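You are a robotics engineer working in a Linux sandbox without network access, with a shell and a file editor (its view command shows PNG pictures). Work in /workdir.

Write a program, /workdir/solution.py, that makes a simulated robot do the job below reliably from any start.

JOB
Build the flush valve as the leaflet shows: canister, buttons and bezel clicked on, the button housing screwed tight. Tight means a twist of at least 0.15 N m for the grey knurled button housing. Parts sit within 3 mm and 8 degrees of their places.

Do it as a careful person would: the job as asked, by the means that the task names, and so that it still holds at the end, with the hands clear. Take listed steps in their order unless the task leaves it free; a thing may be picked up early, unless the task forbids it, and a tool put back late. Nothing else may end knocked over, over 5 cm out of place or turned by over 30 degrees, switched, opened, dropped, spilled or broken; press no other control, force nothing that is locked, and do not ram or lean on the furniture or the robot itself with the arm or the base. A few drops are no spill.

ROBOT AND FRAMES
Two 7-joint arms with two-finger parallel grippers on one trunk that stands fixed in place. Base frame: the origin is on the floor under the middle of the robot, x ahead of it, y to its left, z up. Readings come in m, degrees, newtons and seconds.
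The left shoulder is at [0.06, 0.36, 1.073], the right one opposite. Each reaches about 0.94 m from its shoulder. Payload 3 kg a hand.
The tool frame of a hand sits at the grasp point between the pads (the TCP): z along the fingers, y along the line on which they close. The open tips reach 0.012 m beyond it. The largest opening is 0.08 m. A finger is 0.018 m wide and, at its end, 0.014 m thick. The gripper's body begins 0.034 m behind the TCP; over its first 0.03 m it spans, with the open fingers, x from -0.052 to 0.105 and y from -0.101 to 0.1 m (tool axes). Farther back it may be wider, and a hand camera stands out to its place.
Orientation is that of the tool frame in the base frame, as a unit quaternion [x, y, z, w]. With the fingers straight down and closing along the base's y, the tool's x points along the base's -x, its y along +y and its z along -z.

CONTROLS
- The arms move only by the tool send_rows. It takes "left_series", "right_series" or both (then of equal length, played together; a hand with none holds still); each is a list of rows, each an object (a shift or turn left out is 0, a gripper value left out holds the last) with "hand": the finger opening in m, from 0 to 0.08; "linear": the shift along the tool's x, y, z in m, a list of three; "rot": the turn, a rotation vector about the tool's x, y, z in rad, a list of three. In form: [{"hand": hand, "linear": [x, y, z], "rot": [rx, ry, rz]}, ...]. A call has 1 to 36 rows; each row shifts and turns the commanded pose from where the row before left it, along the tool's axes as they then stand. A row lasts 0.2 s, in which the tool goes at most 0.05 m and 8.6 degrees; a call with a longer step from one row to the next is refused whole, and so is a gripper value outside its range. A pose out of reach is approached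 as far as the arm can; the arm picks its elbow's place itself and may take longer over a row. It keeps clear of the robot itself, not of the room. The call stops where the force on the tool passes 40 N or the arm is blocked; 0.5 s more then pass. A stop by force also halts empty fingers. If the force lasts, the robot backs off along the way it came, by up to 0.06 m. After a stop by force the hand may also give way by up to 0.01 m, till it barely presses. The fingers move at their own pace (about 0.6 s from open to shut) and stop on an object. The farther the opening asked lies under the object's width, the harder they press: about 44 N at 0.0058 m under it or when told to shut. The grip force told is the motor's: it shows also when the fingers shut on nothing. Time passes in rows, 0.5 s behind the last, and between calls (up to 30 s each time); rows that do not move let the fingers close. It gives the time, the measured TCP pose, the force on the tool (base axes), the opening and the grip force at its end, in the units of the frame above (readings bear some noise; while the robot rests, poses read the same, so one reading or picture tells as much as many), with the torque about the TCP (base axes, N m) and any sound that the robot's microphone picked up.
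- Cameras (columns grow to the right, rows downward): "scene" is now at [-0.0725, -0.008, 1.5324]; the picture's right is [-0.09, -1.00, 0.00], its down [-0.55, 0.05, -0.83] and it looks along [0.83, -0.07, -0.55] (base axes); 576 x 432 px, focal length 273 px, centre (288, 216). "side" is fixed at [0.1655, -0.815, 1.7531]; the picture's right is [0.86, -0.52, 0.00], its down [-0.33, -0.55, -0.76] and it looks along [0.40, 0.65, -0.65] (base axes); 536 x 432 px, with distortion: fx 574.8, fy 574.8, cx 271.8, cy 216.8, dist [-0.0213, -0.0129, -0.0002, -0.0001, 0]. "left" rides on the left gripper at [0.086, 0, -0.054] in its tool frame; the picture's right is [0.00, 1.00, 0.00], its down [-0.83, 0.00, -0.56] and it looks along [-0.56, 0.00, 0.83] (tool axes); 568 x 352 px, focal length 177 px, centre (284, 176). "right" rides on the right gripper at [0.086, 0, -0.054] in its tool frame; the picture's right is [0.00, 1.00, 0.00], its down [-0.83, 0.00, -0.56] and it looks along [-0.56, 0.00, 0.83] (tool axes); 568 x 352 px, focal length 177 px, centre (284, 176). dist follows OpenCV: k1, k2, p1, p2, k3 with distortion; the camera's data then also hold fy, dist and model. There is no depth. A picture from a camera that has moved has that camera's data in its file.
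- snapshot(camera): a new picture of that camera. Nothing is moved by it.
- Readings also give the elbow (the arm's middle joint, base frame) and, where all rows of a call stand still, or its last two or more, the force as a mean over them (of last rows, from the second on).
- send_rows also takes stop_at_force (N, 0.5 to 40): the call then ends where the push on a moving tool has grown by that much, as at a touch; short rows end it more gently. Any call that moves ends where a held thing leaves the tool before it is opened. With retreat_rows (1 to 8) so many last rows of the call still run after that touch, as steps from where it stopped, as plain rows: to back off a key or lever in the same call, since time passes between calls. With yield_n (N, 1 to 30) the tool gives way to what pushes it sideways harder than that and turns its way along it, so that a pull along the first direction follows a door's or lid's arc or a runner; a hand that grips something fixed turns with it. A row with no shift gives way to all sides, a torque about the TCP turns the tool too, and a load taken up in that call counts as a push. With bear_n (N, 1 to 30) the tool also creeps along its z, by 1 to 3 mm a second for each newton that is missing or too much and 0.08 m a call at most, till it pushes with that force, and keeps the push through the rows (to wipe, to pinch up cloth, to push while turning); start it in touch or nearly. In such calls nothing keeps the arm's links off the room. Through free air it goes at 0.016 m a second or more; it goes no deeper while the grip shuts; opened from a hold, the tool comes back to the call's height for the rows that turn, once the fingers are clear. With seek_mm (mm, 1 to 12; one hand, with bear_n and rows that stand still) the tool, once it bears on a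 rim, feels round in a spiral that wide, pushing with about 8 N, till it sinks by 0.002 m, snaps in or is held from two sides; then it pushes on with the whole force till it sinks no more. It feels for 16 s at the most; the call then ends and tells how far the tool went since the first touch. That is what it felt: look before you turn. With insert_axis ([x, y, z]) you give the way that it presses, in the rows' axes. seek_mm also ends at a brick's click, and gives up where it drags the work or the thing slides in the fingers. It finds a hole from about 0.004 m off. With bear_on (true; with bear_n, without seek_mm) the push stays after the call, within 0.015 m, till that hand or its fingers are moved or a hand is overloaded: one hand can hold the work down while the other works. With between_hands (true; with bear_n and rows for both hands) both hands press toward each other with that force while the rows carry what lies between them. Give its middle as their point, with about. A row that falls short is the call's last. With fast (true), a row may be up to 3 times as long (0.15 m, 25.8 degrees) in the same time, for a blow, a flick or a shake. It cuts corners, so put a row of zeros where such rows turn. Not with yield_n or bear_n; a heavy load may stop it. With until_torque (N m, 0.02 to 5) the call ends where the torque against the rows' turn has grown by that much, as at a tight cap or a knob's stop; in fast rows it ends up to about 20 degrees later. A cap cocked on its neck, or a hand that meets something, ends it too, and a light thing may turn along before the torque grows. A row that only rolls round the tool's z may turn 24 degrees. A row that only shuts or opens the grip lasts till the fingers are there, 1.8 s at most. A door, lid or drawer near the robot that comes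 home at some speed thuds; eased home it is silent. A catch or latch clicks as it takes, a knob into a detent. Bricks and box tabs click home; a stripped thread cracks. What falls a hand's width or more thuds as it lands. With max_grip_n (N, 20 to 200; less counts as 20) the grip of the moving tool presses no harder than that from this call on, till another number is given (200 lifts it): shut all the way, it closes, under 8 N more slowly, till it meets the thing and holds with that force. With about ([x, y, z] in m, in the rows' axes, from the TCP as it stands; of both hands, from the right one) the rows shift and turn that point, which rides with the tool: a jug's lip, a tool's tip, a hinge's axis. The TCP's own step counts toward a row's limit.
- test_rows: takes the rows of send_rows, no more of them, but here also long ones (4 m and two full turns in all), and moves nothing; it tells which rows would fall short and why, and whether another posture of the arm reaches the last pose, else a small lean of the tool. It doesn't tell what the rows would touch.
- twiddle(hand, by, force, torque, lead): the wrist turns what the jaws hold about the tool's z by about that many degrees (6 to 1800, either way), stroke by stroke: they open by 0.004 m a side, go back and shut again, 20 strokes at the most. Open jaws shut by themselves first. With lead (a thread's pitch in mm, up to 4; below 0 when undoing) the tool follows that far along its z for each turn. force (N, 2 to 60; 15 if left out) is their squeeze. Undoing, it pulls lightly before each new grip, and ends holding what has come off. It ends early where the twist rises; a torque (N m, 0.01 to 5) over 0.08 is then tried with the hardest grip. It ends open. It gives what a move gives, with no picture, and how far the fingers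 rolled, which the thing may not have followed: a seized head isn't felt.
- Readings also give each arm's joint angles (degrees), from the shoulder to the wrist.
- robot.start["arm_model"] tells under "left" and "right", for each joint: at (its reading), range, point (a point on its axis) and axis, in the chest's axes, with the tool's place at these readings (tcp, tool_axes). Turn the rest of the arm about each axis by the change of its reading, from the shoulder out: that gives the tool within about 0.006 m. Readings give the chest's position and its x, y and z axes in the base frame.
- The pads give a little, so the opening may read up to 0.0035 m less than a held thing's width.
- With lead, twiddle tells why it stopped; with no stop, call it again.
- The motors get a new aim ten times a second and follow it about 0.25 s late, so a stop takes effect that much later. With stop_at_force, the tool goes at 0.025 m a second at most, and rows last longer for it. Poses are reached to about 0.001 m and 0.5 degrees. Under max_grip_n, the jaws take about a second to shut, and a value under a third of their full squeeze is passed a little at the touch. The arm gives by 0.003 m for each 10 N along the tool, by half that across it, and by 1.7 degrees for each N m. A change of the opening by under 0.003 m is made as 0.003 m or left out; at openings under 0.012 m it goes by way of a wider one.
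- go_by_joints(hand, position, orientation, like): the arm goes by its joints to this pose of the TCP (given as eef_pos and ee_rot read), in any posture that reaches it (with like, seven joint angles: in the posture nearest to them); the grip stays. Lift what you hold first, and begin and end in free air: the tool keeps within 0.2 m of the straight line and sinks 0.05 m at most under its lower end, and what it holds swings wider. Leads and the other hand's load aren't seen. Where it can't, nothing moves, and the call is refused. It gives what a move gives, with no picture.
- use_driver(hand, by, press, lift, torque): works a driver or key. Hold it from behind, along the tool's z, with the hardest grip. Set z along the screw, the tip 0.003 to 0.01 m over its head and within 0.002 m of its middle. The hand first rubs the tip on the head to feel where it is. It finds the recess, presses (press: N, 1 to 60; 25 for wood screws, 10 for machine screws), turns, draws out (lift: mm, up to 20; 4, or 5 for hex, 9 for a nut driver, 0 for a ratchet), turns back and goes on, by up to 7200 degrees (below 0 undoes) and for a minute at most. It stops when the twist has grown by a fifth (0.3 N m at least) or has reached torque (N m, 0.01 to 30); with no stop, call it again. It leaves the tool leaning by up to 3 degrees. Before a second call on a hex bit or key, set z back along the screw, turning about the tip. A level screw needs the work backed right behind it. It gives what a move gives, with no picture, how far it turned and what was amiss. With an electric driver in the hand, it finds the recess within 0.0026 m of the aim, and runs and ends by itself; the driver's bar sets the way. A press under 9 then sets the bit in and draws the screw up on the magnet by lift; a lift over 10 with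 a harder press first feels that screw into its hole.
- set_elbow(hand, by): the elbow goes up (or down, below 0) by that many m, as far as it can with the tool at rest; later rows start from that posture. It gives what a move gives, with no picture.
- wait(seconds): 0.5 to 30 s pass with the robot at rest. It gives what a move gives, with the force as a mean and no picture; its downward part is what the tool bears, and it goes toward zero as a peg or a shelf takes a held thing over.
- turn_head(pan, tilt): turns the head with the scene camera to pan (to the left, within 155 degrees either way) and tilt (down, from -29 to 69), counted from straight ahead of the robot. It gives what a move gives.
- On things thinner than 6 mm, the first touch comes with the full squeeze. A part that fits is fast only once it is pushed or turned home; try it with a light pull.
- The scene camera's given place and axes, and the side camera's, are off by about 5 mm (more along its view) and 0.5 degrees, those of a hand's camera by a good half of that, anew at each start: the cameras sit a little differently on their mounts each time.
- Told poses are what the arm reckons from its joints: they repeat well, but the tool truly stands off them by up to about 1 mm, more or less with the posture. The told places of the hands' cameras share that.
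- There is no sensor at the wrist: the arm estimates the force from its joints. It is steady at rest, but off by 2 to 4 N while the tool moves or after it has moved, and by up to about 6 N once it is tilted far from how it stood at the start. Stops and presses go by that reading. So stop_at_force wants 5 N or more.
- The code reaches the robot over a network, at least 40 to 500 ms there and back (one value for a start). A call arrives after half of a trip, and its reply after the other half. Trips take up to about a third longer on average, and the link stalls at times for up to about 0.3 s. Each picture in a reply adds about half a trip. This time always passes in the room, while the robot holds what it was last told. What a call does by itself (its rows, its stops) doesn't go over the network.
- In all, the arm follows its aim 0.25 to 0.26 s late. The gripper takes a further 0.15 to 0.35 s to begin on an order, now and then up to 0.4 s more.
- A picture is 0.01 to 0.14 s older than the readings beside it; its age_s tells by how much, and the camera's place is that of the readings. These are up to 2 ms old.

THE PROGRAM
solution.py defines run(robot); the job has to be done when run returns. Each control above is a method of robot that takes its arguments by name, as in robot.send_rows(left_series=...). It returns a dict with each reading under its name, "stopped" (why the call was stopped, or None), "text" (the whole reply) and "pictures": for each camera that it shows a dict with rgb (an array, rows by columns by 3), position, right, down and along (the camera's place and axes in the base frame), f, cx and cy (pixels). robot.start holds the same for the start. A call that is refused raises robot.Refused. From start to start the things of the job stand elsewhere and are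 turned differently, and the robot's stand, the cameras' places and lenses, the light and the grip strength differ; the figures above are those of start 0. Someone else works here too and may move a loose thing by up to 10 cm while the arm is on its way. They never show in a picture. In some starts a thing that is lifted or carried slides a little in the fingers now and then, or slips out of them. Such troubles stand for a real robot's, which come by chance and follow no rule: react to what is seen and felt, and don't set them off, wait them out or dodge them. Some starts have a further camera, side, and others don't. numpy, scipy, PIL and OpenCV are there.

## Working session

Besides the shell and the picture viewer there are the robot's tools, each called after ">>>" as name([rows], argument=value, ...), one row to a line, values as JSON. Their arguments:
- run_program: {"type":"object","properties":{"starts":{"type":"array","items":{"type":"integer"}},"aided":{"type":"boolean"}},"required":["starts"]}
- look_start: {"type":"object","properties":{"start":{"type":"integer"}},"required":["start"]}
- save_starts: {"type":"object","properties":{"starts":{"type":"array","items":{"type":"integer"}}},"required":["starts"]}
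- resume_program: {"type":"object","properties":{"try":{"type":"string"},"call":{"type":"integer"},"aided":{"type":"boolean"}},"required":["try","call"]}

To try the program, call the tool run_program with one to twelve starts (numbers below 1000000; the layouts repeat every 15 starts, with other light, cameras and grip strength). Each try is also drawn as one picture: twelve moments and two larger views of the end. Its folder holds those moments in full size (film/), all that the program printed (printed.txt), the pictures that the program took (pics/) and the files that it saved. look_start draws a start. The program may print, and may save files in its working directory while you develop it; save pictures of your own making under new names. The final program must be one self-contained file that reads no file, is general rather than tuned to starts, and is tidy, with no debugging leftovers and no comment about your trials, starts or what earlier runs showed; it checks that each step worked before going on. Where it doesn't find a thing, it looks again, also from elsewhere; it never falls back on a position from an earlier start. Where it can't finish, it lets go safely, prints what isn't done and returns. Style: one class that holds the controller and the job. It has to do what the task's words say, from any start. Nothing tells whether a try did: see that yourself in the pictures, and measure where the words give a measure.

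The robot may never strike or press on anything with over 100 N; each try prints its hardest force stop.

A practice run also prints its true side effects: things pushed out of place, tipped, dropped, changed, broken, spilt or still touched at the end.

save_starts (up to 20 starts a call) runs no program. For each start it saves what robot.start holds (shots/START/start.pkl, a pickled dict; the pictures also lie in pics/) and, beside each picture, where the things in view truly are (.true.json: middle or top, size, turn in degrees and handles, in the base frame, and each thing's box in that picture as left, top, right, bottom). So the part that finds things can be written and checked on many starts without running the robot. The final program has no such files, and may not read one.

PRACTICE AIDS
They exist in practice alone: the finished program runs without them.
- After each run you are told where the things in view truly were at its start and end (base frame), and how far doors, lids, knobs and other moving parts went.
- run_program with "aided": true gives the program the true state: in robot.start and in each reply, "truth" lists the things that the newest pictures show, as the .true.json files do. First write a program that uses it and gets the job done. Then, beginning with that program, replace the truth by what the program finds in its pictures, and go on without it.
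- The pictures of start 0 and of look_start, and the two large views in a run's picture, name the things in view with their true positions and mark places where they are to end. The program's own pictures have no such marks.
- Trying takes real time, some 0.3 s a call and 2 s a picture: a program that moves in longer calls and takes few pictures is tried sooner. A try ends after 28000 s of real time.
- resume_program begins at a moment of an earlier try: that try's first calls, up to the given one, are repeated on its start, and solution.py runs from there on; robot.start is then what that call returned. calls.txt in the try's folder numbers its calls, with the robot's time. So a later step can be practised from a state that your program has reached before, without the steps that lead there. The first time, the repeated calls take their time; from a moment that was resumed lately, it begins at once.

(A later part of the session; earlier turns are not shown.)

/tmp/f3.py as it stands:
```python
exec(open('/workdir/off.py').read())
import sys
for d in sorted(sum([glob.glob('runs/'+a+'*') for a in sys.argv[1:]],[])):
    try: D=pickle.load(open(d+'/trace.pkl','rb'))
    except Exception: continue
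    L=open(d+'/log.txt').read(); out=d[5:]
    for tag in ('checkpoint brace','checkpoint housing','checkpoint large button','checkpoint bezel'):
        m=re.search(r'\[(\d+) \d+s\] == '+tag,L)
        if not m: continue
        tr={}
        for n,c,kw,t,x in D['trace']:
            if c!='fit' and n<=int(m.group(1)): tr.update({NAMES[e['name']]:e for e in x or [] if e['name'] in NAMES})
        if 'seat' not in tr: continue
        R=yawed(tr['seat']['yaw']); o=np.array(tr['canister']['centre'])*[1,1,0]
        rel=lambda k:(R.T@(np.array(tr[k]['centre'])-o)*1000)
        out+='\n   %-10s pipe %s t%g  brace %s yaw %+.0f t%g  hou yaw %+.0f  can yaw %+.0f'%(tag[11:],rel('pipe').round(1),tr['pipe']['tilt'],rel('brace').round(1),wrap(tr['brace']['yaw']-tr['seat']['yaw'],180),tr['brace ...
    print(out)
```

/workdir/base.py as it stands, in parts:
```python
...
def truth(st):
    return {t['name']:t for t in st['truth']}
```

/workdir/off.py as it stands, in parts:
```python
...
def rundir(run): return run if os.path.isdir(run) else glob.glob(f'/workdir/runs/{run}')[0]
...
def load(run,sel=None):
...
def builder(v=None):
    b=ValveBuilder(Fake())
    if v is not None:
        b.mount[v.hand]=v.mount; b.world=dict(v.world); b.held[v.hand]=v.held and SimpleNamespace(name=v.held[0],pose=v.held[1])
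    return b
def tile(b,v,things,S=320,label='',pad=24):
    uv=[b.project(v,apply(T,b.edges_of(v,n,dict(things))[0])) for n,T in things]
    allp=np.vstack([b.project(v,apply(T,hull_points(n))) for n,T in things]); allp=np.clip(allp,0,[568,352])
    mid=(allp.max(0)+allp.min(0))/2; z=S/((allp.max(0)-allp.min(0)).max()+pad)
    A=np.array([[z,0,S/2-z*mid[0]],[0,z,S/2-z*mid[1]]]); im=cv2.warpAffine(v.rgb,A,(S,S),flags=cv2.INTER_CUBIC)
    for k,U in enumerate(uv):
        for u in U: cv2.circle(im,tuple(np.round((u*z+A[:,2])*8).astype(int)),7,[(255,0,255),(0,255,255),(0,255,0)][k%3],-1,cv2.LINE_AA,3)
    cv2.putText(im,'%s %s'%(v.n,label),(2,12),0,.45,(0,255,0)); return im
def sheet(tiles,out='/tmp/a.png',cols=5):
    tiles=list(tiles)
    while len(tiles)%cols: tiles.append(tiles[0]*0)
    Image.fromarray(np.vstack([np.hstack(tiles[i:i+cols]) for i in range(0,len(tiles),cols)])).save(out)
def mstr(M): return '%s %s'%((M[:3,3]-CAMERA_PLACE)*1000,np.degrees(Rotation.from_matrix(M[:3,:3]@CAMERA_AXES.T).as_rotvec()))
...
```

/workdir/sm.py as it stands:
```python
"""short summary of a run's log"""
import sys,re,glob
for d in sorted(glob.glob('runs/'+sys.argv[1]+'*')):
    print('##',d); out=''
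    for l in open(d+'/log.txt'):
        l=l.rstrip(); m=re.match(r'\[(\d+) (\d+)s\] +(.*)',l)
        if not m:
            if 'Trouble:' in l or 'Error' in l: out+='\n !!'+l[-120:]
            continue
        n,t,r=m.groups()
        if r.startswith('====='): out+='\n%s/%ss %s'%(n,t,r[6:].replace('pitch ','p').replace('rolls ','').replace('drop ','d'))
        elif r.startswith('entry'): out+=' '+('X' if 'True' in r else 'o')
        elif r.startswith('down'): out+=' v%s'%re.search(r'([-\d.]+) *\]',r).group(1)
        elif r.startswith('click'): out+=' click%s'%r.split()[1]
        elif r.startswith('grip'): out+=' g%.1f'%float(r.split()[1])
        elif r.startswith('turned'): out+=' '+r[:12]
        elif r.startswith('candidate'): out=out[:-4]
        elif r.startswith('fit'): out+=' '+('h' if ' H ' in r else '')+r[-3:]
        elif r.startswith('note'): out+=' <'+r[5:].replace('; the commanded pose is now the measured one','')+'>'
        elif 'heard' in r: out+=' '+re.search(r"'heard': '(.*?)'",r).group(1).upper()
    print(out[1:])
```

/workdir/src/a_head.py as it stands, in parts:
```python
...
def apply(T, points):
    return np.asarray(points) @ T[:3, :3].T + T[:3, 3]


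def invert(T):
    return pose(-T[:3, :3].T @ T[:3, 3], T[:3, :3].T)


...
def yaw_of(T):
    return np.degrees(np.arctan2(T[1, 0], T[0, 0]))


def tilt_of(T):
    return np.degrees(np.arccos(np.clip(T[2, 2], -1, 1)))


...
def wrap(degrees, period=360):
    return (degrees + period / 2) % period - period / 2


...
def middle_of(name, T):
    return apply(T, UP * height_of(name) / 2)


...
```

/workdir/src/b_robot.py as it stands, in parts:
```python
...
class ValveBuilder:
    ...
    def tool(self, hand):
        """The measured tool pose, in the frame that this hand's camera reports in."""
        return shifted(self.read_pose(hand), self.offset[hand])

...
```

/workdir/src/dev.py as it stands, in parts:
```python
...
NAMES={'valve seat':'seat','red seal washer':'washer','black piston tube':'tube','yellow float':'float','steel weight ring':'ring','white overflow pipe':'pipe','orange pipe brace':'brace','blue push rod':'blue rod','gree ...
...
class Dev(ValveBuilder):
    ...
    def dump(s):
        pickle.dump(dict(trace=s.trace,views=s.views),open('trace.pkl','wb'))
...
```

```bash
cd /workdir; grep -h "note yaws" runs/030*/log.txt | cut -c1-120; python /tmp/f3.py 030 | grep -v "large button"; python sm.py 030_start156 | cut -c1-420; python sm.py 030_start15[03] | grep -v "^[0-9]*/[0-9]*s [a-z ]* \(left\|right\) [^<]*$" | cut -c1-520
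```

```text
[337 622s] note yaws tight | true S -102 H-C -4 B-S -7
[354 643s] note yaws back, seen B-S 3.0 | true S -100 H-C -4 B-S 2
[359 785s] note yaws tight | true S -123 H-C 16 B-S -9
[378 820s] note yaws back, seen B-S 1.7 | true S -122 H-C 17 B-S 1
[369 734s] note yaws tight | true S -57 H-C 25 B-S -10
[386 758s] note yaws back, seen B-S 0.3 | true S -55 H-C 25 B-S -1
[330 632s] note yaws tight | true S -83 H-C 9 B-S -8
[349 657s] note yaws back, seen B-S 1.4 | true S -81 H-C 10 B-S 2
[381 819s] note yaws tight | true S -80 H-C 13 B-S -10
[398 845s] note yaws back, seen B-S -0.3 | true S -78 H-C 15 B-S 0
[316 575s] note yaws tight | true S -104 H-C -7 B-S -10
[333 601s] note yaws back, seen B-S -0.5 | true S -102 H-C -6 B-S -1
[325 638s] note yaws tight | true S -126 H-C -12 B-S -10
[344 664s] note yaws back, seen B-S 0.2 | true S -123 H-C -12 B-S -1
[312 566s] note yaws tight | true S -111 H-C 8 B-S -8
[329 593s] note yaws back, seen B-S -0.5 | true S -106 H-C 8 B-S -2
030_start149
   brace      pipe [ 57.1  -0.1 824. ] t0  brace [ 29.4   0.6 866. ] yaw +0 t4  hou yaw -5  can yaw +5
   housing    pipe [ 58.7   1.2 824. ] t0  brace [ 29.1   2.1 866. ] yaw +2 t0  hou yaw +3  can yaw +7
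   bezel      pipe [ 58.8   1.3 824. ] t0  brace [ 28.2   1.4 866. ] yaw +3 t0  hou yaw +4  can yaw +8
030_start150
   brace      pipe [ 58.3   0.  824. ] t0  brace [ 29.2   0.  866. ] yaw +0 t4  hou yaw +26  can yaw -16
   housing    pipe [ 57.5   0.5 824. ] t0  brace [ 29.1   0.5 866. ] yaw +1 t0  hou yaw +2  can yaw -15
   bezel      pipe [ 57.5   0.5 824. ] t0  brace [ 29.1   0.5 866. ] yaw +1 t0  hou yaw +2  can yaw -15
030_start151
   brace      pipe [ 58.8   0.3 824. ] t0  brace [ 29.4   0.2 866. ] yaw +0 t6  hou yaw -20  can yaw -25
   housing    pipe [ 58.8   0.3 824. ] t0  brace [ 29.4   0.2 866. ] yaw -1 t0  hou yaw -1  can yaw -26
   bezel      pipe [ 58.    1.9 824. ] t0  brace [ 29.4   0.7 866. ] yaw +0 t0  hou yaw +0  can yaw -25
030_start152
   brace      pipe [ 57.7  -0.  824. ] t0  brace [ 29.3  -0.6 866. ] yaw -1 t6  hou yaw +15  can yaw -8
   housing    pipe [ 59.    1.8 824. ] t0  brace [ 29.4   0.4 866. ] yaw +2 t0  hou yaw +0  can yaw -10
   bezel      pipe [ 59.    1.8 824. ] t0  brace [ 29.4   0.4 866. ] yaw +2 t0  hou yaw +0  can yaw -10
030_start153
   brace      pipe [ 57.5   1.1 824. ] t0  brace [ 29.8   0.8 866. ] yaw +0 t1  hou yaw -16  can yaw -14
   housing    pipe [ 57.5   1.1 824. ] t0  brace [ 29.4  -1.1 866. ] yaw +0 t0  hou yaw -5  can yaw -20
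   bezel      pipe [ 57.5   1.1 824. ] t0  brace [ 29.4  -1.1 866. ] yaw +0 t0  hou yaw -5  can yaw -20
030_start154
   brace      pipe [ 58.1   0.1 824. ] t0  brace [ 29.6  -0.4 866. ] yaw -1 t5  hou yaw -7  can yaw +6
   housing    pipe [ 58.    1.1 825. ] t0  brace [ 27.9  -1.2 866. ] yaw -1 t0  hou yaw -3  can yaw +3
   bezel      pipe [ 58.    1.1 824. ] t0  brace [ 27.9  -1.2 866. ] yaw -1 t0  hou yaw -3  can yaw +3
030_start155
   brace      pipe [ 58.2  -0.5 824. ] t0  brace [ 28.8   0.2 866. ] yaw -1 t3  hou yaw +61  can yaw +11
   housing    pipe [ 58.5  -0.2 824. ] t0  brace [ 28.8  -0.3 866. ] yaw -1 t0  hou yaw -2  can yaw +10
   bezel      pipe [ 58.5  -0.2 824. ] t0  brace [ 28.8  -0.3 866. ] yaw -1 t0  hou yaw -2  can yaw +10
030_start156
   brace      pipe [ 57.2  -0.4 824. ] t0  brace [ 29.7  -0.3 866. ] yaw -1 t4  hou yaw +19  can yaw -10
   housing    pipe [ 59.2   0.3 824. ] t0  brace [ 29.4  -0.9 866. ] yaw -2 t0  hou yaw -11  can yaw -19
   bezel      pipe [ 60.1   0.6 824. ] t0  brace [ 29.7  -0.3 866. ] yaw -1 t0  hou yaw -10  can yaw -19
## runs/030_start156
44/88s seat left [-35.   5.   0.] .81 g15.3
61/142s washer right p15 15 0 1 d9 .83 g45.5 .64 h.63 X o v10.05 <moved washer [  0.   0. -10.] yaw -2> .67 .35
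89/188s tube left p25 25 30 1 d0 .89 .89 g22.4 .84 .87 h.85 o v0.16 .79
114/226s float left p0 0 10 1 d43 .73 g44.2 .81 .84 h.74 o v43.7 <moved float [  2.   1. -43.] yaw 0> .74 .66 .40 .35 .36 .38 .23
138/267s ring left p0 0 0 0 d22 .70 g36.9 .79 .71 h.67 o v21.93 <moved ring [  1.   0. -21.] yaw 0> .84 .62 .30 .24
163/309s canister left p15 15 0 -1 d0 .85 .84 g32.8 .82 .91 h.77 o v1.14 SNAP click28
191/358s pipe right p0 0 0 -43 d0 .87 g28.6 .75 .76 h.91 o v-0.68 .87
218/401s brace left p0 0 -85 -82 d0 .96 .40 g44.2 .79 .87 h.82 o v0.18 .70
241/438s housing left p0 0 40 49 d0 .92 g47.3 .68 .82 h.90 o v0.44 POP .48 .91 .91 .90 .91 .91 .91 .92 g47.3 SNAP .65 .92 .92 .92 .92 .91 .92 .91 g47.3 turned 750.6 <yaws tight | true S -111 H-C 8 B-S -8> .43 .90 .92 .92 .93 .92 .89 .76 .51 .47 .59 .77 .78 .80 .69 .30 .30 .39 .37 .40 .35 .27 <yaws back, seen B-S -0.5 | true S -106 H-C 8 B-S -2>
329/593s green rod right p5 5 0 3 d2 .83 g8.8 .69 .82 .82 .84 .89 .86 .84 .83 h.71 o v2.11 .86
356/636s blue rod right p10 10 0 2 d2 .93 g12.0 .65 .83 .82 .83 .82 .81 .81 .80 h.00 o v2.48 .89
382/676s small button right p5 5 0 -17 d0 .85 g15.6 .65 .79 .78 .78 .79 .78 .77 .77 h.91 o v0.62 SNAP click14
406/716s large button right p15 15 -70 -13 d0 .74 g22.9 .60 .72 .74 .75 .74 .74 .73 .73 h.79 o v1.1 SNAP click14
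432/759s bezel left p5 5 0 -28 d0 .94 g54.6 .65 .85 .85 .85 .84 .83 .83 .82 h.34 h.31 h.37 h.50 h.33 h.37 h.32 h.27 h.32 h.34 h.31 h.23 h.26 h.28 h.26 h.31 o v5.02 X X X X o v4.83 X X X X X .60 .83 .85 .84 .84 .83 .83 .81 h.49 h.50 h.39 h.36 h.40 h.37 h.37 h.28 h.28 h.30 h.25 h.21 h.26 h.25 h.22 h.29 o v4.71 X X X X o v5.11 o v4.92 X X X X .58 .84 .84 .84 .84 .84 .83 .84 h.50 h.52 h.44 h.38 h.41 h.37 h.39 h.26 h.31 h
## runs/030_start150
61/166s washer right p0 0 -10 -1 d12 .89 g45.5 .86 h.89 o v11.99 <moved washer [  0.   0. -11.] yaw 0> .81 .44
114/272s float left p0 0 0 1 d43 .79 g43.8 .84 .75 h.75 o v43.5 <moved float [  2.   0. -43.] yaw -2> .79 .63 .34 .27 .27 .33 .14
139/325s ring left p0 0 0 2 d22 .62 g36.0 .78 .60 h.44 h.45 h.39 h.34 h.33 h.44 h.60 h.58 h.51 h.44 h.36 h.55 h.48 h.44 h.37 h.44 o v21.62 <moved ring [  1.  -1. -20.] yaw 0> .71 .63 .33 .29
219/491s brace left p0 0 -76 89 d0 .97 .37 g44.1 <the brace slipped out of the fingers> .92 .98 .53 .54 <found brace [712.2 310.4 740. ] yaw 100.4 tilt 0.0>
242/540s brace left p0 0 -75 89 d0 .97 .15 g44.1 <the brace slipped out of the fingers> .92 .99 .54 .54 <found brace [708.3 309.7 740. ] yaw 101.0 tilt 0.0>
289/634s housing left p0 0 30 36 d0 .90 g47.3 .73 .82 h.90 o v0.05 .69 .94 .93 .94 .93 .94 .93 .93 g47.3 POP SNAP .72 .90 .91 .91 .91 .90 .89 .89 g47.3 turned 745.2 <yaws tight | true S -123 H-C 16 B-S -9> .81 .88 .89 .91 .92 .92 .93 .92 .52 .54 .84 .84 .60 .62 .56 .29 .30 .38 .82 .81 .38 .30 <yaws back, seen B-S 1.7 | true S -122 H-C 17 B-S 1>
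## runs/030_start153
44/105s washer right p20 20 -20 -16 d9 .87 g46.0 .65 h.44 h.56 h.23 h.27 h.29 h.19 h.33 h.16 h.18 h.25 h.20 h.20 h.14 h.25 h.20 h.20 X X X X X X X X X X X .58 h.63 h.69 h.22 h.34 h.29 h.31 h.22 h.31 h.18 h.20 h.21 h.20 h.13 h.30 h.21 h.25 o v8.86 <moved washer [ 0.  0. -9.] yaw 0> .80 .30
135/312s float left p0 0 10 4 d43 .82 g43.3 <the float slipped out of the fingers> .98 .94 .32 .27 .34 .33 .37 .36 .34 .36 .39 .28 .30 <found float [732.6 150.8 740. ] yaw -1.7 tilt 0.0>
154/351s float left p0 0 50 -4 d43 <moved float [-11. -51.   0.] yaw 1> .14 .70 <the float has been moved>
162/374s float left p0 0 -70 1 d43 .80 g44.5 .86 .79 h.57 h.72 h.42 h.69 h.29 h.32 h.30 h.25 h.36 h.33 h.35 h.27 h.29 h.26 h.22 h.21 o v43.89 <moved float [  1.  -2. -45.] yaw -1> .85 .71 .40 .40 .38 .40 .27
186/426s ring left p0 0 0 1 d22 .70 g37.0 .80 .65 h.60 h.65 h.68 h.65 h.51 h.42 h.37 h.41 h.31 h.52 h.34 h.58 h.48 h.30 h.44 h.43 o v22.12 <moved ring [ -1.   0. -20.] yaw 0> .71 .71 .55 .33 .78 .57 .57 .39
292/633s housing left p0 0 -50 -0 d0 .93 g47.3 .79 .87 h.96 o v0.2 .72 .91 .90 .90 .90 .90 .90 .90 g47.3 POP SNAP .71 .90 .90 .90 .91 .90 .90 .90 g47.5 .67 .86 .85 .86 .86 .86 .86 .86 g47.5 turned 750.3 <yaws tight | true S -80 H-C 13 B-S -10> .79 .97 .96 .96 .96 .96 .95 .96 .47 .75 .75 .77 .63 .66 .63 .36 .35 .91 .92 .39 .33 .32 <yaws back, seen B-S -0.3 | true S -78 H-C 15 B-S 0>
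448/939s small button right p0 0 20 -48 d0 .83 g15.8 .72 .83 .83 .82 .82 .81 .81 .81 h.51 h.49 h.47 h.53 h.52 h.58 h.59 h.36 h.50 h.32 h.38 h.56 h.61 h.44 h.35 h.41 <replanned True> .72 .84 .83 .83 .83 .83 .83 .83 h.52 h.58 h.65 h.48 h.82 h.50 h.55 h.47 h.34 h.46 h.40 h.51 h.45 h.32 h.46 h.26 <replanned True> .73 .84 .85 .84 .84 .84 .83 .82 h.88 h.90 h.75 h.81 h.56 h.81 h.58 h.50 h.45 h.42 h.46 h.52 h.52 h.47 h.47 h.42 o SNAP v0.77
```

```bash
cd /workdir && awk -F'[][ ]' '$2>=432' runs/030_start156/log.txt | grep -v "fit \['housing'\|settle" | awk '!(/ H 3/ && c++%16>0)' | cut -c1-190 | head -80
```

```text
[432 759s] == checkpoint large button
[432 759s] ===== bezel left pitch 5 5 rolls 0 -28 drop 0 
[439 774s]     fit ['bezel']  3 d [-0.88 -0.19  0.89] r [-0.   -0.   -1.31] share 0.94
[445 783s] grip 54.6 33.8 [0.5, 0.8, 0.7]
[452 794s]     fit ['seat', 'washer', 'tube', 'float', 'ring', 'canister', 'pipe', 'brace', 'housing', 'green rod', 'blue rod', 'small button', 'large button']  3 d [-0.47 -0.06 -0.75] r [0.
[452 794s]     fit ['bezel'] H 3 d [ 0.03  0.1  -0.18] r [-0.28 -0.13  0.13] share 0.34
[457 805s] entry False [ 0.24 -0.05 31.22] 0.17 [-0.6, -0.5, 0.3] 54.6
[458 808s]   >> stopped in row 12 (left hand): the force on the tool changed by as muc 
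[458 808s] down  [-0.01  0.33  5.02] 0.23 [-0.9, 1.8, 2.5] 54.6
[461 814s]   >> stopped in row 7 (left hand): the force on the tool changed by as much 
[461 814s] entry True [0.54 0.84 5.13] 0.07 [-0.4, 2.3, 2.4] 54.6
[463 817s]   >> stopped in row 8 (left hand): the force on the tool changed by as much 
[463 817s] entry True [0.16 0.69 4.72] 0.16 [-1.1, 2.3, 0.0] 54.6
[468 826s]   >> stopped in row 8 (left hand): the force on the tool changed by as much 
[468 826s] entry True [ 0.44 -0.1   5.03] 0.32 [-1.1, 2.5, 1.6] 54.6
[472 833s]   >> stopped in row 7 (left hand): the force on the tool changed by as much 
[472 833s] entry True [ 1.39 -0.67  5.32] 0.26 [-0.6, 1.6, 2.0] 54.6
[476 840s] entry False [1.21 0.86 4.63] 0.32 [0.1, -1.1, 9.0] 54.6
[477 842s]   >> stopped in row 4 (left hand): the force on the tool changed by as much 
[477 842s] down  [1.23 0.7  4.83] 0.31 [-0.7, -0.1, 2.7] 54.6
[481 849s]   >> stopped in row 8 (left hand): the force on the tool changed by as much 
[481 849s] entry True [0.34 0.71 4.83] 0.53 [1.2, 1.1, 2.1] 54.6
[485 856s]   >> stopped in row 7 (left hand): the force on the tool changed by as much 
[485 856s] entry True [-0.29  0.07  5.33] 0.23 [0.3, 4.0, 0.9] 54.6
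[488 862s]   >> stopped in row 9 (left hand): the force on the tool changed by as much 
[488 862s] entry True [ 0.44 -0.04  5.12] 0.25 [0.4, 2.1, 1.6] 54.6
[492 869s]   >> stopped in row 8 (left hand): the force on the tool changed by as much 
[492 869s] entry True [ 1.14 -0.36  4.73] 0.07 [0.5, 0.7, 0.9] 54.6
[496 876s]   >> stopped in row 7 (left hand): the force on the tool changed by as much 
[496 876s] entry True [1.51 0.25 4.93] 0.32 [0.2, 0.8, 2.2] 54.6
[503 883s]     fit ['seat', 'washer', 'tube', 'float', 'ring', 'canister', 'pipe', 'brace', 'housing', 'green rod', 'blue rod', 'small button', 'large button']  3 d [ 1.1   0.22 -0.06] r [ 0
[503 883s]     fit ['bezel'] H 3 d [-0.08 -0.03  0.06] r [ 0.29  0.13 -0.17] share 0.49
[506 891s] entry False [ 0.6   0.39 31.61] 0.08 [-0.2, 0.6, 2.0] 54.6
[507 894s]   >> stopped in row 13 (left hand): the force on the tool changed by as muc 
[507 894s] down  [-0.2   0.09  4.71] 0.08 [0.5, 1.7, 1.4] 54.6
[509 898s]   >> stopped in row 8 (left hand): the force on the tool changed by as much 
[509 898s] entry True [0.09 0.49 4.91] 0.09 [-1.9, 1.9, 2.1] 54.6
[513 905s]   >> stopped in row 7 (left hand): the force on the tool changed by as much 
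[513 905s] entry True [-0.21  0.49  4.71] 0.09 [1.3, 0.5, 2.1] 54.6
[515 908s]   >> stopped in row 7 (left hand): the force on the tool changed by as much 
[515 908s] entry True [-0.11  0.    4.71] 0.20 [0.4, 3.6, 3.0] 54.6
[520 917s]   >> stopped in row 8 (left hand): the force on the tool changed by as much 
[520 917s] entry True [ 0.44 -0.14  5.02] 0.40 [0.4, 2.4, 2.5] 54.6
[524 925s] entry False [0.96 0.7  4.92] 0.33 [-1.0, -1.2, 9.6] 54.6
[525 926s]   >> stopped in row 3 (left hand): the force on the tool changed by as much 
[525 926s] down  [1.31 0.82 5.11] 0.24 [-0.8, 0.8, 3.9] 54.6
[530 935s] entry False [0.1  1.18 4.42] 0.43 [1.0, 1.2, 10.2] 54.6
[531 936s]   >> stopped in row 4 (left hand): the force on the tool changed by as much 
[531 936s] down  [0.16 1.17 4.92] 0.66 [0.3, 1.7, 3.3] 54.6
[535 943s]   >> stopped in row 7 (left hand): the force on the tool changed by as much 
[535 943s] entry True [-0.52 -0.15  5.41] 0.24 [0.7, 3.4, 3.1] 54.6
[540 952s]   >> stopped in row 7 (left hand): the force on the tool changed by as much 
[540 952s] entry True [ 0.28 -1.35  5.91] 0.23 [0.7, 3.3, 1.7] 54.6
[543 958s]   >> stopped in row 8 (left hand): the force on the tool changed by as much 
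[543 958s] entry True [ 1.51 -0.9   5.21] 0.36 [-0.4, 3.0, 2.7] 54.6
[546 963s]   >> stopped in row 8 (left hand): the force on the tool changed by as much 
[546 963s] entry True [1.54 0.17 4.91] 0.18 [0.4, -0.2, 1.1] 54.6
[553 970s]     fit ['seat', 'washer', 'tube', 'float', 'ring', 'canister', 'pipe', 'brace', 'housing', 'green rod', 'blue rod', 'small button', 'large button']  3 d [ 1.16 -0.32 -0.17] r [ 0
[553 970s]     fit ['bezel'] H 3 d [-0.19 -0.11 -0.03] r [ 0.16  0.   -0.03] share 0.50
[556 978s] entry False [ 0.11 -0.09 31.62] 0.29 [1.2, 0.6, 1.2] 54.6
[557 982s]   >> stopped in row 13 (left hand): the force on the tool changed by as muc 
[557 982s] down  [0.15 0.16 4.41] 0.19 [0.6, -0.6, 0.7] 54.6
[561 989s]   >> stopped in row 8 (left hand): the force on the tool changed by as much 
[561 989s] entry True [0.46 0.51 4.41] 0.21 [-1.0, 1.2, 1.6] 54.6
[564 994s]   >> stopped in row 8 (left hand): the force on the tool changed by as much 
[564 994s] entry True [0.04 0.44 4.63] 0.44 [0.7, 2.2, 2.0] 54.6
[567 1000s]   >> stopped in row 8 (left hand): the force on the tool changed by as much 
[567 1000s] entry True [ 0.36 -0.14  4.52] 0.44 [-0.5, 0.3, 2.6] 54.6
[572 1009s]   >> stopped in row 8 (left hand): the force on the tool changed by as much 
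[572 1009s] entry True [ 1.02 -0.49  4.72] 0.28 [-1.0, 1.5, 1.6] 54.6
[575 1014s]   >> stopped in row 8 (left hand): the force on the tool changed by as much 
[575 1014s] entry True [0.79 0.64 4.52] 0.28 [-0.1, -0.2, 3.3] 54.6
[580 1024s]   >> stopped in row 8 (left hand): the force on the tool changed by as much 
[580 1024s] entry True [0.05 0.76 4.61] 0.19 [1.2, 0.5, 1.5] 54.6
[583 1029s] entry False [-0.3   0.19  4.31] 0.16 [-0.1, 4.8, 9.6] 54.6
[584 1030s]   >> stopped in row 4 (left hand): the force on the tool changed by as much 
[584 1030s] down  [-0.7  -0.73 -1.38] 0.36 [1.6, 1.6, 3.5] 54.6
[585 1034s]   >>  {'heard': 'snap'}
[585 1034s] click 39 [2.2, 1.8, 34.8]
[589 1040s] == checkpoint bezel
```

```bash
cd /workdir && cat > /tmp/h1.py <<'EOF'
exec(open('/workdir/off.py').read())
def held_tiles(run,name,S=250):
    d=rundir(run); D=pickle.load(open(d+'/trace.pkl','rb')); G={}
    for n,c,kw,_,_ in D['trace']:
        if c=='fit' and kw['kw'].get('in_hand') and name in kw['things']: G.setdefault(n,[]).append(kw)
    need=set(sum([g[0]['views'] for g in G.values()],[])); V,_=load(d,lambda i,n:n in need); tiles=[]
    for n,g in G.items():
        best=g[0]
        for kw in g[1:]:
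            if kw['out'][1]>best['out'][1]+.06: best=kw
        for k in best['views'][-2:]:
            v=V[k]; b=builder(v); b.mount=best['mount']; b.world=best['world']
            tiles.append(tile(b,v,[(name,v.tool@best['out'][0][name])],S,label='%.2f'%best['out'][1]))
        T=v.tool@best['out'][0][name]; t=v.truth[name]
        print(run,n,'err',(T-t)[:3,3]*1000,'tilt %.1f yaw err %.1f'%(tilt_of(T),wrap(yaw_of(T)-yaw_of(t))))
    return tiles
if __name__=='__main__': sheet(sum([held_tiles(*a.split(':')) for a in sys.argv[1:]],[]),cols=6)
EOF
python /tmp/h1.py 030_start156:bezel 030_start153:washer "030_start153:small button"
```

```text
030_start156 452 err [-2.65  0.67 -1.12] tilt 5.6 yaw err 0.2
030_start156 503 err [-0.86 -0.51  1.72] tilt 0.6 yaw err 0.3
030_start156 553 err [-1.41 -0.34  1.  ] tilt 0.3 yaw err 0.5
030_start153 63 err [-1.07 -0.57  0.96] tilt 1.8 yaw err 93.0
030_start153 102 err [-0.6  -0.34  0.58] tilt 1.1 yaw err 92.1
030_start153 467 err [-0.33 -2.37 -0.27] tilt 12.3 yaw err 113.3
030_start153 473 err [1.42 1.37 2.61] tilt 14.3 yaw err 113.2
030_start153 479 err [ 0.03 -0.6   1.31] tilt 0.1 yaw err 112.6
```

View /tmp/a.png

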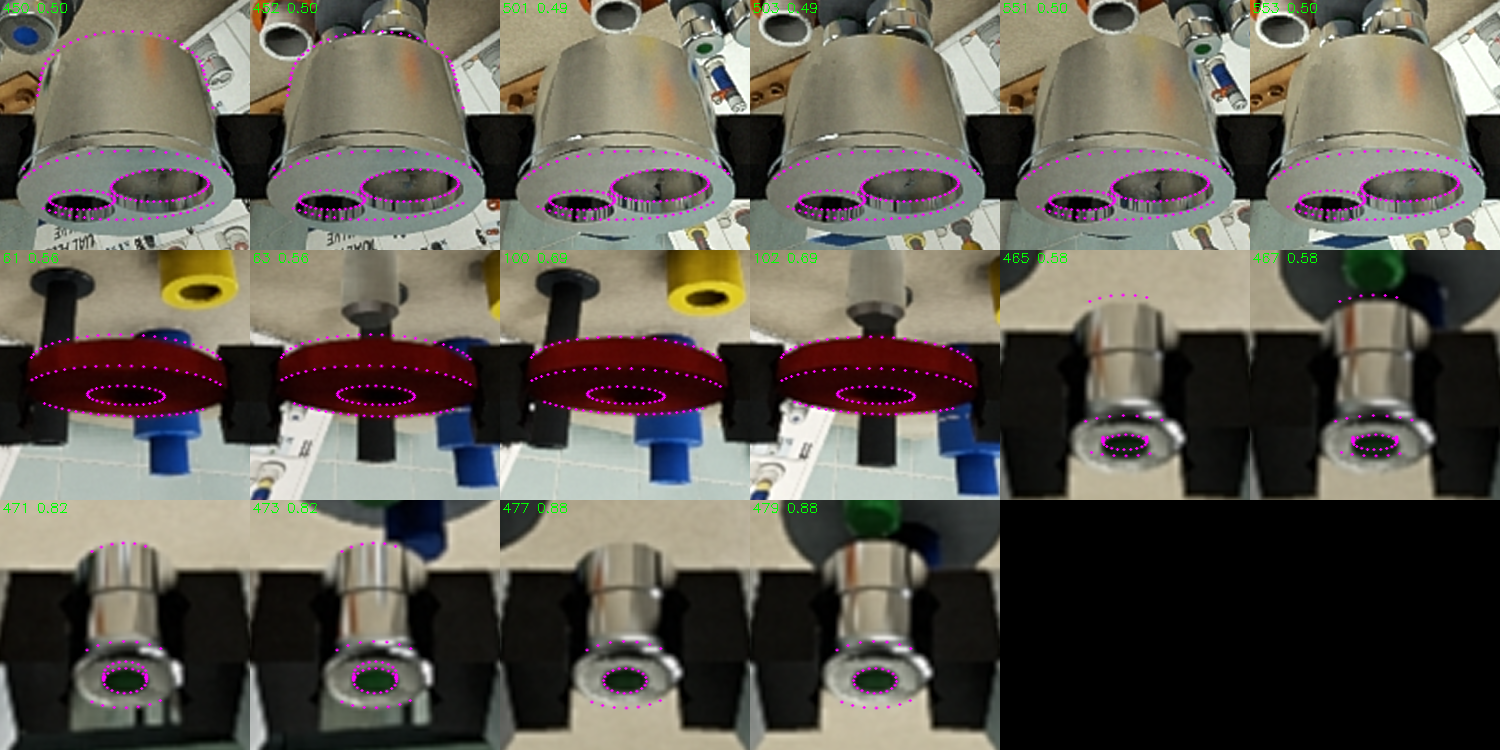

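```bash
cd /workdir && cat > /tmp/h2.py <<'EOF'
exec(open('/workdir/off.py').read())
run,hand=sys.argv[1:3]
D=pickle.load(open(rundir(run)+'/trace.pkl','rb')); last=None
for v in D['views']:
    if v['hand']!=hand: continue
    m=mstr(v['mount']); o=''
    if v['held']:
        n,P=v['held']; t=invert(v['tool'])@v['truth'][n]; o='%s believed %s true %s'%(n,P[:3,3]*1000,t[:3,3]*1000)
    if m!=last or (o and len(sys.argv)>3 and n in sys.argv[3:]): print(v['n'],m,o)
    last=m
EOF
python /tmp/h2.py 030_start156 left bezel; python /tmp/h2.py 030_start153 right washer "small button"
```

```text
4 [0. 0. 0.] [0. 0. 0.] 
46 [-2.11 -2.79  3.67] [-0.07  0.29  0.07] 
92 [-2.04 -2.79  4.08] [-0.07  0.29  0.07] 
103 [-2.35 -2.79  3.42] [-0.07  0.29  0.07] tube believed [39.51 -0.   83.89] true [38.13  1.11 84.82]
114 [-2.11 -2.79  3.93] [-0.07  0.29  0.07] 
127 [-2.11 -2.79  4.03] [-0.07  0.29  0.07] float believed [-0.35 -0.1  25.08] true [-2.06  0.57 24.61]
138 [-2.11 -2.78  3.9 ] [-0.07  0.29  0.07] 
152 [-2.11 -2.78  4.06] [-0.07  0.29  0.07] ring believed [-0.25  0.03 14.73] true [-0.46  1.28 14.83]
163 [-2.11 -2.78  4.43] [-0.07  0.29  0.07] 
177 [-2.29 -2.78  3.76] [-0.07  0.29  0.07] canister believed [26.35 -0.12 98.8 ] true [25.82  0.51 99.45]
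221 [-2.23 -2.78  3.98] [-0.07  0.29  0.07] 
232 [-2.23 -2.78  3.83] [-0.07  0.29  0.07] brace believed [-0.01  0.04 14.14] true [ 1.29  1.11 14.01]
241 [-2.23 -2.78  3.47] [-0.07  0.29  0.07] 
254 [-2.23 -2.78  4.29] [-0.07  0.29  0.07] housing believed [-0.27 -0.02 37.35] true [-1.72 -0.28 36.67]
271 [-2.23 -2.78  3.7 ] [-0.07  0.29  0.07] 
289 [-2.23 -2.78  3.66] [-0.07  0.29  0.07] 
327 [-2.23 -2.78  2.89] [-0.07  0.29  0.07] 
435 [-2.23 -2.78  3.04] [-0.07  0.29  0.07] 
448 [-2.15 -2.78  3.93] [-0.07  0.29  0.07] bezel believed [ 1.74  0.14 23.74] true [ 1.45  1.29 22.78]
450 [-2.15 -2.78  3.93] [-0.07  0.29  0.07] bezel believed [ 1.74  0.14 23.74] true [ 1.04  1.43 23.28]
452 [-2.15 -2.78  3.93] [-0.07  0.29  0.07] bezel believed [ 1.74  0.14 23.74] true [ 1.06  1.44 23.48]
499 [-2.21 -2.79  3.18] [-0.07  0.29  0.07] bezel believed [ 3.26 -0.29 24.43] true [ 3.55  0.46 25.83]
501 [-2.21 -2.79  3.18] [-0.07  0.29  0.07] bezel believed [ 3.26 -0.29 24.43] true [ 3.16  1.51 26.41]
503 [-2.21 -2.79  3.18] [-0.07  0.29  0.07] bezel believed [ 3.26 -0.29 24.43] true [ 3.39  0.66 26.21]
549 [-2.22 -2.78  3.12] [-0.07  0.29  0.07] bezel believed [ 3.17 -0.32 24.5 ] true [ 3.05  0.69 25.93]
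551 [-2.22 -2.78  3.12] [-0.07  0.29  0.07] bezel believed [ 3.17 -0.32 24.5 ] true [ 2.99  0.41 25.91]
553 [-2.22 -2.78  3.12] [-0.07  0.29  0.07] bezel believed [ 3.17 -0.32 24.5 ] true [ 2.64  0.9  25.57]
25 [0. 0. 0.] [0. 0. 0.] 
46 [-0.49 -0.14 -0.06] [-0.17  0.07 -0.25] 
59 [-0.43 -0.14  0.11] [-0.17  0.07 -0.25] washer believed [2.57 0.   6.6 ] true [3.   0.43 6.98]
61 [-0.43 -0.14  0.11] [-0.17  0.07 -0.25] washer believed [2.57 0.   6.6 ] true [ 2.58 -0.15  6.88]
63 [-0.43 -0.14  0.11] [-0.17  0.07 -0.25] washer believed [2.57 0.   6.6 ] true [2.36 0.04 6.94]
98 [-0.48 -0.14 -0.03] [-0.17  0.07 -0.25] washer believed [3.11 0.4  5.64] true [ 2.54 -0.13  6.63]
100 [-0.48 -0.14 -0.03] [-0.17  0.07 -0.25] washer believed [3.11 0.4  5.64] true [2.59 0.8  6.43]
102 [-0.48 -0.14 -0.03] [-0.17  0.07 -0.25] washer believed [3.11 0.4  5.64] true [2.42 0.17 6.74]
109 [-0.33 -0.12  0.39] [-0.17  0.07 -0.25] 
256 [-0.44 -0.13 -0.22] [-0.17  0.07 -0.25] pipe believed [ 19.61   0.04 112.43] true [ 19.69   0.45 112.57]
268 [-0.4  -0.13 -0.01] [-0.17  0.07 -0.25] 
412 [-0.53 -0.13 -0.5 ] [-0.17  0.07 -0.25] green rod believed [ 7.45 -0.03 27.85] true [ 7.49  0.42 27.8 ]
424 [-0.47 -0.13 -0.3 ] [-0.17  0.07 -0.25] 
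437 [-0.61 -0.13 -0.79] [-0.17  0.07 -0.25] blue rod believed [ 7.4   0.12 27.75] true [ 7.84  0.   27.56]
448 [-0.48 -0.13 -0.32] [-0.17  0.07 -0.25] 
463 [-0.48 -0.13  0.27] [-0.17  0.07 -0.25] small button believed [ 0.49 -0.04 15.15] true [-0.09  1.06 14.52]
465 [-0.48 -0.13  0.27] [-0.17  0.07 -0.25] small button believed [ 0.49 -0.04 15.15] true [ 0.39  0.54 15.04]
467 [-0.48 -0.13  0.27] [-0.17  0.07 -0.25] small button believed [ 0.49 -0.04 15.15] true [ 0.74  0.39 14.53]
469 [-0.49 -0.13 -0.23] [-0.17  0.07 -0.25] small button believed [ 3.12  0.15 14.78] true [ 2.51  0.66 17.  ]
471 [-0.49 -0.13 -0.23] [-0.17  0.07 -0.25] small button believed [ 3.12  0.15 14.78] true [ 2.51  1.01 15.96]
473 [-0.49 -0.13 -0.23] [-0.17  0.07 -0.25] small button believed [ 3.12  0.15 14.78] true [ 2.46  1.16 16.09]
475 [-0.46 -0.13 -0.13] [-0.17  0.07 -0.25] small button believed [ 0.22  0.14 13.94] true [-0.03  0.9  14.72]
477 [-0.46 -0.13 -0.13] [-0.17  0.07 -0.25] small button believed [ 0.22  0.14 13.94] true [ 0.03  0.45 15.46]
479 [-0.46 -0.13 -0.13] [-0.17  0.07 -0.25] small button believed [ 0.22  0.14 13.94] true [-0.29  0.35 15.27]
487 [-0.47 -0.13  0.09] [-0.17  0.07 -0.25] 
498 [-0.47 -0.13  0.69] [-0.17  0.07 -0.25] large button believed [ 0.19  0.03 14.51] true [ 0.62  0.66 13.95]
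511 [-0.47 -0.13  0.4 ] [-0.17  0.07 -0.25] 
524 [-0.47 -0.13  0.38] [-0.17  0.07 -0.25] bezel believed [ 0.42  0.09 23.75] true [ 0.43  0.17 24.  ]
```

```bash
cd /workdir && for d in runs/030* runs/022*; do for h in left right; do f=$(ls $d/pics/*_$h.json | tail -1); python -c "
import json,sys; j=json.load(open('$f')); print('$d'[5:], '$h', {k:v for k,v in j.items() if k not in('position','right','down','along')}, end=' | ')"; done; echo; done | cut -c1-260; cat > /tmp/h3.py <<'EOF'
exec(open('/workdir/off.py').read())
tiles=[]
for run in ['030_start156','030_start153','030_start149','030_start150','030_start151','030_start152','030_start154','030_start155']:
    D=pickle.load(open(rundir(run)+'/trace.pkl','rb'))
    kw=next(kw for n,c,kw,_,_ in D['trace'] if c=='fit' and kw['kw'].get('in_hand') and 'bezel' in kw['things'])
    V,_=load(run,lambda i,n:n==kw['views'][-1]); v=V[kw['views'][-1]]; b=builder(v); b.mount=kw['mount']
    tiles.append(tile(b,v,[('bezel',v.tool@kw['things']['bezel'])],380,label=run[-3:]+' %.2f'%kw['out'][1]))
sheet(tiles,cols=4)
EOF
python /tmp/h3.py
```

```text
030_start149 left {'f': 177.2, 'cx': 284.0, 'cy': 176.0, 'age_s': 0.12} | 030_start149 right {'f': 177.2, 'cx': 284.0, 'cy': 176.0, 'age_s': 0.088} | 
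030_start150 left {'f': 177.2, 'cx': 284.0, 'cy': 176.0, 'age_s': 0.028} | 030_start150 right {'f': 177.2, 'cx': 284.0, 'cy': 176.0, 'age_s': 0.041} | 
030_start151 left {'f': 177.2, 'cx': 284.0, 'cy': 176.0, 'age_s': 0.022} | 030_start151 right {'f': 177.2, 'cx': 284.0, 'cy': 176.0, 'age_s': 0.03} | 
030_start152 left {'f': 177.2, 'cx': 284.0, 'cy': 176.0, 'age_s': 0.023} | 030_start152 right {'f': 177.2, 'cx': 284.0, 'cy': 176.0, 'age_s': 0.045} | 
030_start153 left {'f': 177.2, 'cx': 284.0, 'cy': 176.0, 'age_s': 0.036} | 030_start153 right {'f': 177.2, 'cx': 284.0, 'cy': 176.0, 'age_s': 0.034} | 
030_start154 left {'f': 177.2, 'cx': 284.0, 'cy': 176.0, 'age_s': 0.117} | 030_start154 right {'f': 177.2, 'cx': 284.0, 'cy': 176.0, 'age_s': 0.105} | 
030_start155 left {'f': 177.2, 'cx': 284.0, 'cy': 176.0, 'age_s': 0.037} | 030_start155 right {'f': 177.2, 'cx': 284.0, 'cy': 176.0, 'age_s': 0.026} | 
030_start156 left {'f': 177.2, 'cx': 284.0, 'cy': 176.0, 'age_s': 0.047} | 030_start156 right {'f': 177.2, 'cx': 284.0, 'cy': 176.0, 'age_s': 0.032} | 
022_start141 left {'f': 177.2, 'cx': 284.0, 'cy': 176.0, 'age_s': 0.048} | 022_start141 right {'f': 177.2, 'cx': 284.0, 'cy': 176.0, 'age_s': 0.036} | 
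022_start142 left {'f': 177.2, 'cx': 284.0, 'cy': 176.0, 'age_s': 0.04} | 022_start142 right {'f': 177.2, 'cx': 284.0, 'cy': 176.0, 'age_s': 0.024} | 
022_start143 left {'f': 177.2, 'cx': 284.0, 'cy': 176.0, 'age_s': 0.11} | 022_start143 right {'f': 177.2, 'cx': 284.0, 'cy': 176.0, 'age_s': 0.088} | 
022_start144 left {'f': 177.2, 'cx': 284.0, 'cy': 176.0, 'age_s': 0.022} | 022_start144 right {'f': 177.2, 'cx': 284.0, 'cy': 176.0, 'age_s': 0.035} | 
022_start145 left {'f': 177.2, 'cx': 284.0, 'cy': 176.0, 'age_s': 0.047} | 022_start145 right {'f': 177.2, 'cx': 284.0, 'cy': 176.0, 'age_s': 0.027} | 
022_start146 left {'f': 177.2, 'cx': 284.0, 'cy': 176.0, 'age_s': 0.049} | 022_start146 right {'f': 177.2, 'cx': 284.0, 'cy': 176.0, 'age_s': 0.045} | 
022_start147 left {'f': 177.2, 'cx': 284.0, 'cy': 176.0, 'age_s': 0.09} | 022_start147 right {'f': 177.2, 'cx': 284.0, 'cy': 176.0, 'age_s': 0.086} | 
022_start148 left {'f': 177.2, 'cx': 284.0, 'cy': 176.0, 'age_s': 0.027} | 022_start148 right {'f': 177.2, 'cx': 284.0, 'cy': 176.0, 'age_s': 0.037} | 
```

View /tmp/a.png

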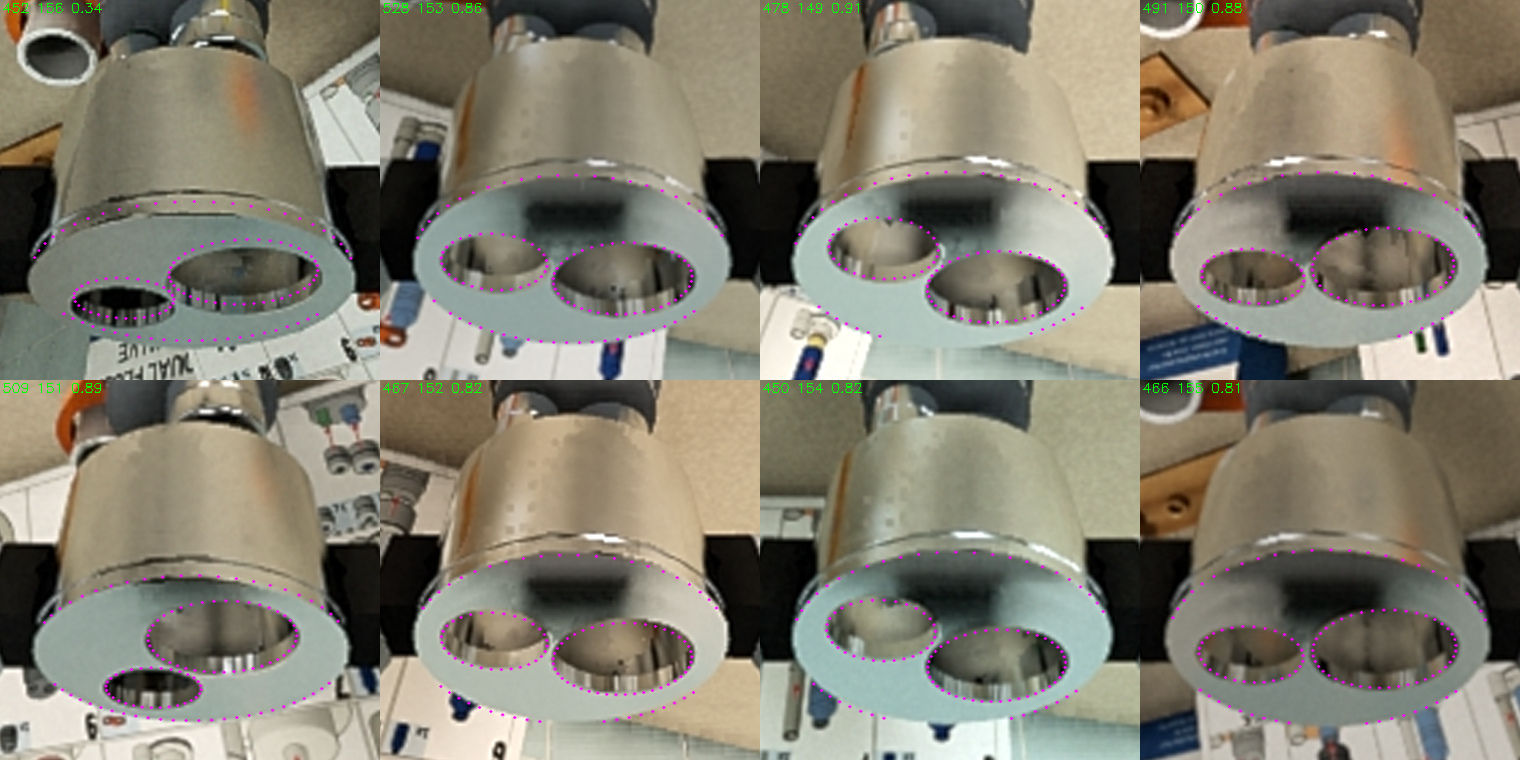

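```bash
cd /workdir && cat > /tmp/h4.py <<'EOF'
exec(open('/workdir/off.py').read())
out=[]
for d in sorted(glob.glob('runs/019*')+glob.glob('runs/02[02]*')+glob.glob('runs/030*')):
    try: D=pickle.load(open(d+'/trace.pkl','rb'))
    except Exception: continue
    G={}; raw={}; cur={}
    for n,c,kw,_,t in D['trace']:
        if c=='fit':
            if kw['kw'].get('in_hand'): G.setdefault(n,(kw,dict(cur)))
        else: cur.update({NAMES[e['name']]:e for e in t or [] if e['name'] in NAMES})
    need=set(sum([g[0]['views'] for g in G.values()],[]))
    try: V,_=load(d,lambda i,n:n in need)
    except Exception as e: print(d,e); continue
    for n,(kw,tr) in G.items():
        name=list(kw['things'])[0]; views=[V[k] for k in kw['views']]; v=views[-1]; e=tr[name]
        P=kw['things'][name]; true=apply(invert(v.tool),np.array(e['centre']))
        vs=[dict(hand=u.hand,tool=u.tool,f=u.f,centre=u.centre,opening=u.opening,file=u.file,n=u.n) for u in views]
        out.append(dict(run=d[5:],n=n,name=name,views=vs,mount=kw['mount'],world=kw['world'],P=P,true=true,tilt=e.get('tilt',0),share=kw['out'][1],first=kw['out'][0][name]))
        dd=(true-middle_of(name,P))*1000
        if np.linalg.norm(dd)>2.2 or abs(e.get('tilt',0)-tilt_of(v.tool@P))>2 or kw['out'][1]<.55: print(d[5:],n,name,'true-bel',dd.round(1),'tilt',e.get('tilt'),'bel %.1f'%tilt_of(v.tool@P),'share %.2f'%kw['out'][1])
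pickle.dump(out,open('/tmp/held.pkl','wb')); print(len(out))
EOF
time python /tmp/h4.py
```

```text
019_start127 127 float true-bel [ 0.1  0.7 -0.2] tilt 0 bel 0.3 share 0.53
019_start127 432 large button true-bel [-0.1  2.3 -0.5] tilt 0 bel 0.3 share 0.86
020_start134 224 float true-bel [ 1.1 -0.7 -0.3] tilt 0 bel 0.2 share 0.51
022_start141 398 green rod true-bel [ 1.4 -0.3 -0.4] tilt 8 bel 0.2 share 0.67
022_start141 446 green rod true-bel [ 1.6  1.  -0.8] tilt 9 bel 0.1 share 0.70
022_start141 486 green rod true-bel [ 1.4  0.7 -0.6] tilt 9 bel 0.1 share 0.74
022_start142 102 tube true-bel [-1.  -2.4  0.5] tilt 0 bel 0.3 share 0.82
022_start142 177 canister true-bel [-1.1 -1.8  0.6] tilt 0 bel 0.2 share 0.89
022_start142 452 large button true-bel [-2.6 -0.8  0.8] tilt 0 bel 0.2 share 0.85
022_start144 77 washer true-bel [-0.3 -0.1 -1.1] tilt 1 bel 0.3 share 0.55
022_start146 102 tube true-bel [-0.5 -2.2 -0. ] tilt 0 bel 0.2 share 0.84
022_start146 126 float true-bel [-1.7 -2.4  0.3] tilt 0 bel 0.2 share 0.69
022_start146 150 ring true-bel [-1.5 -1.9 -0.2] tilt 0 bel 0.1 share 0.66
022_start146 176 canister true-bel [-1.4 -1.9 -0.6] tilt 0 bel 0.4 share 0.87
022_start146 232 brace true-bel [-2.5 -0.9 -0.1] tilt 0 bel 0.4 share 0.86
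022_start146 255 housing true-bel [-2.  -2.3  0.6] tilt 0 bel 0.4 share 0.95
022_start147 211 pipe true-bel [ 0.2 -0.3  0.2] tilt 180 bel 0.2 share 0.89
022_start148 86 tube true-bel [ 1.8  1.5 -0.1] tilt 0 bel 0.3 share 0.76
022_start148 109 float true-bel [-1.4  1.5  0.3] tilt 0 bel 0.1 share 0.29
022_start148 133 ring true-bel [ 0.4  1.4 -0.4] tilt 0 bel 0.1 share 0.38
030_start149 423 small button true-bel [-0.6  0.1 -0.3] tilt 1 bel 0.2 share 0.31
030_start150 159 ring true-bel [0.5 0.4 4.7] tilt 0 bel 0.2 share 0.44
030_start151 232 brace true-bel [ 0.4 -0.   6.2] tilt 0 bel 0.3 share 0.65
030_start151 274 brace true-bel [ 0.6 -0.3  5.7] tilt 1 bel 0.3 share 0.23
030_start151 452 small button true-bel [-0.6  0.  -1.3] tilt 5 bel 0.2 share 0.44
030_start151 458 small button true-bel [ 2.2 -0.5 -0.4] tilt 3 bel 0.1 share 0.66
030_start152 128 float true-bel [ 0.2 -0.1  0.2] tilt 0 bel 0.1 share 0.54
030_start152 152 ring true-bel [-1.   0.4 -0.4] tilt 0 bel 0.2 share 0.54
030_start153 63 washer true-bel [-0.6  0.1 -0.6] tilt 2 bel 0.4 share 0.44
030_start153 467 small button true-bel [ 0.2  0.5 -0.6] tilt 0 bel 0.2 share 0.51
030_start153 473 small button true-bel [-1.2  1.  -0.6] tilt 13 bel 0.3 share 0.52
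030_start154 111 float true-bel [-0.1 -0.4 -0.1] tilt 0 bel 0.3 share 0.49
030_start155 441 large button true-bel [-0.6  0.7 -1.4] tilt 0 bel 0.2 share 0.21
030_start156 452 bezel true-bel [-0.7  1.3 -0.8] tilt 0 bel 0.1 share 0.34
030_start156 503 bezel true-bel [-0.5  0.9 -1.7] tilt 6 bel 0.3 share 0.49
030_start156 553 bezel true-bel [-0.9  1.3 -1.4] tilt 5 bel 0.4 share 0.50
321
real	0m23.892s
user	0m22.940s
sys	0m0.811s
```

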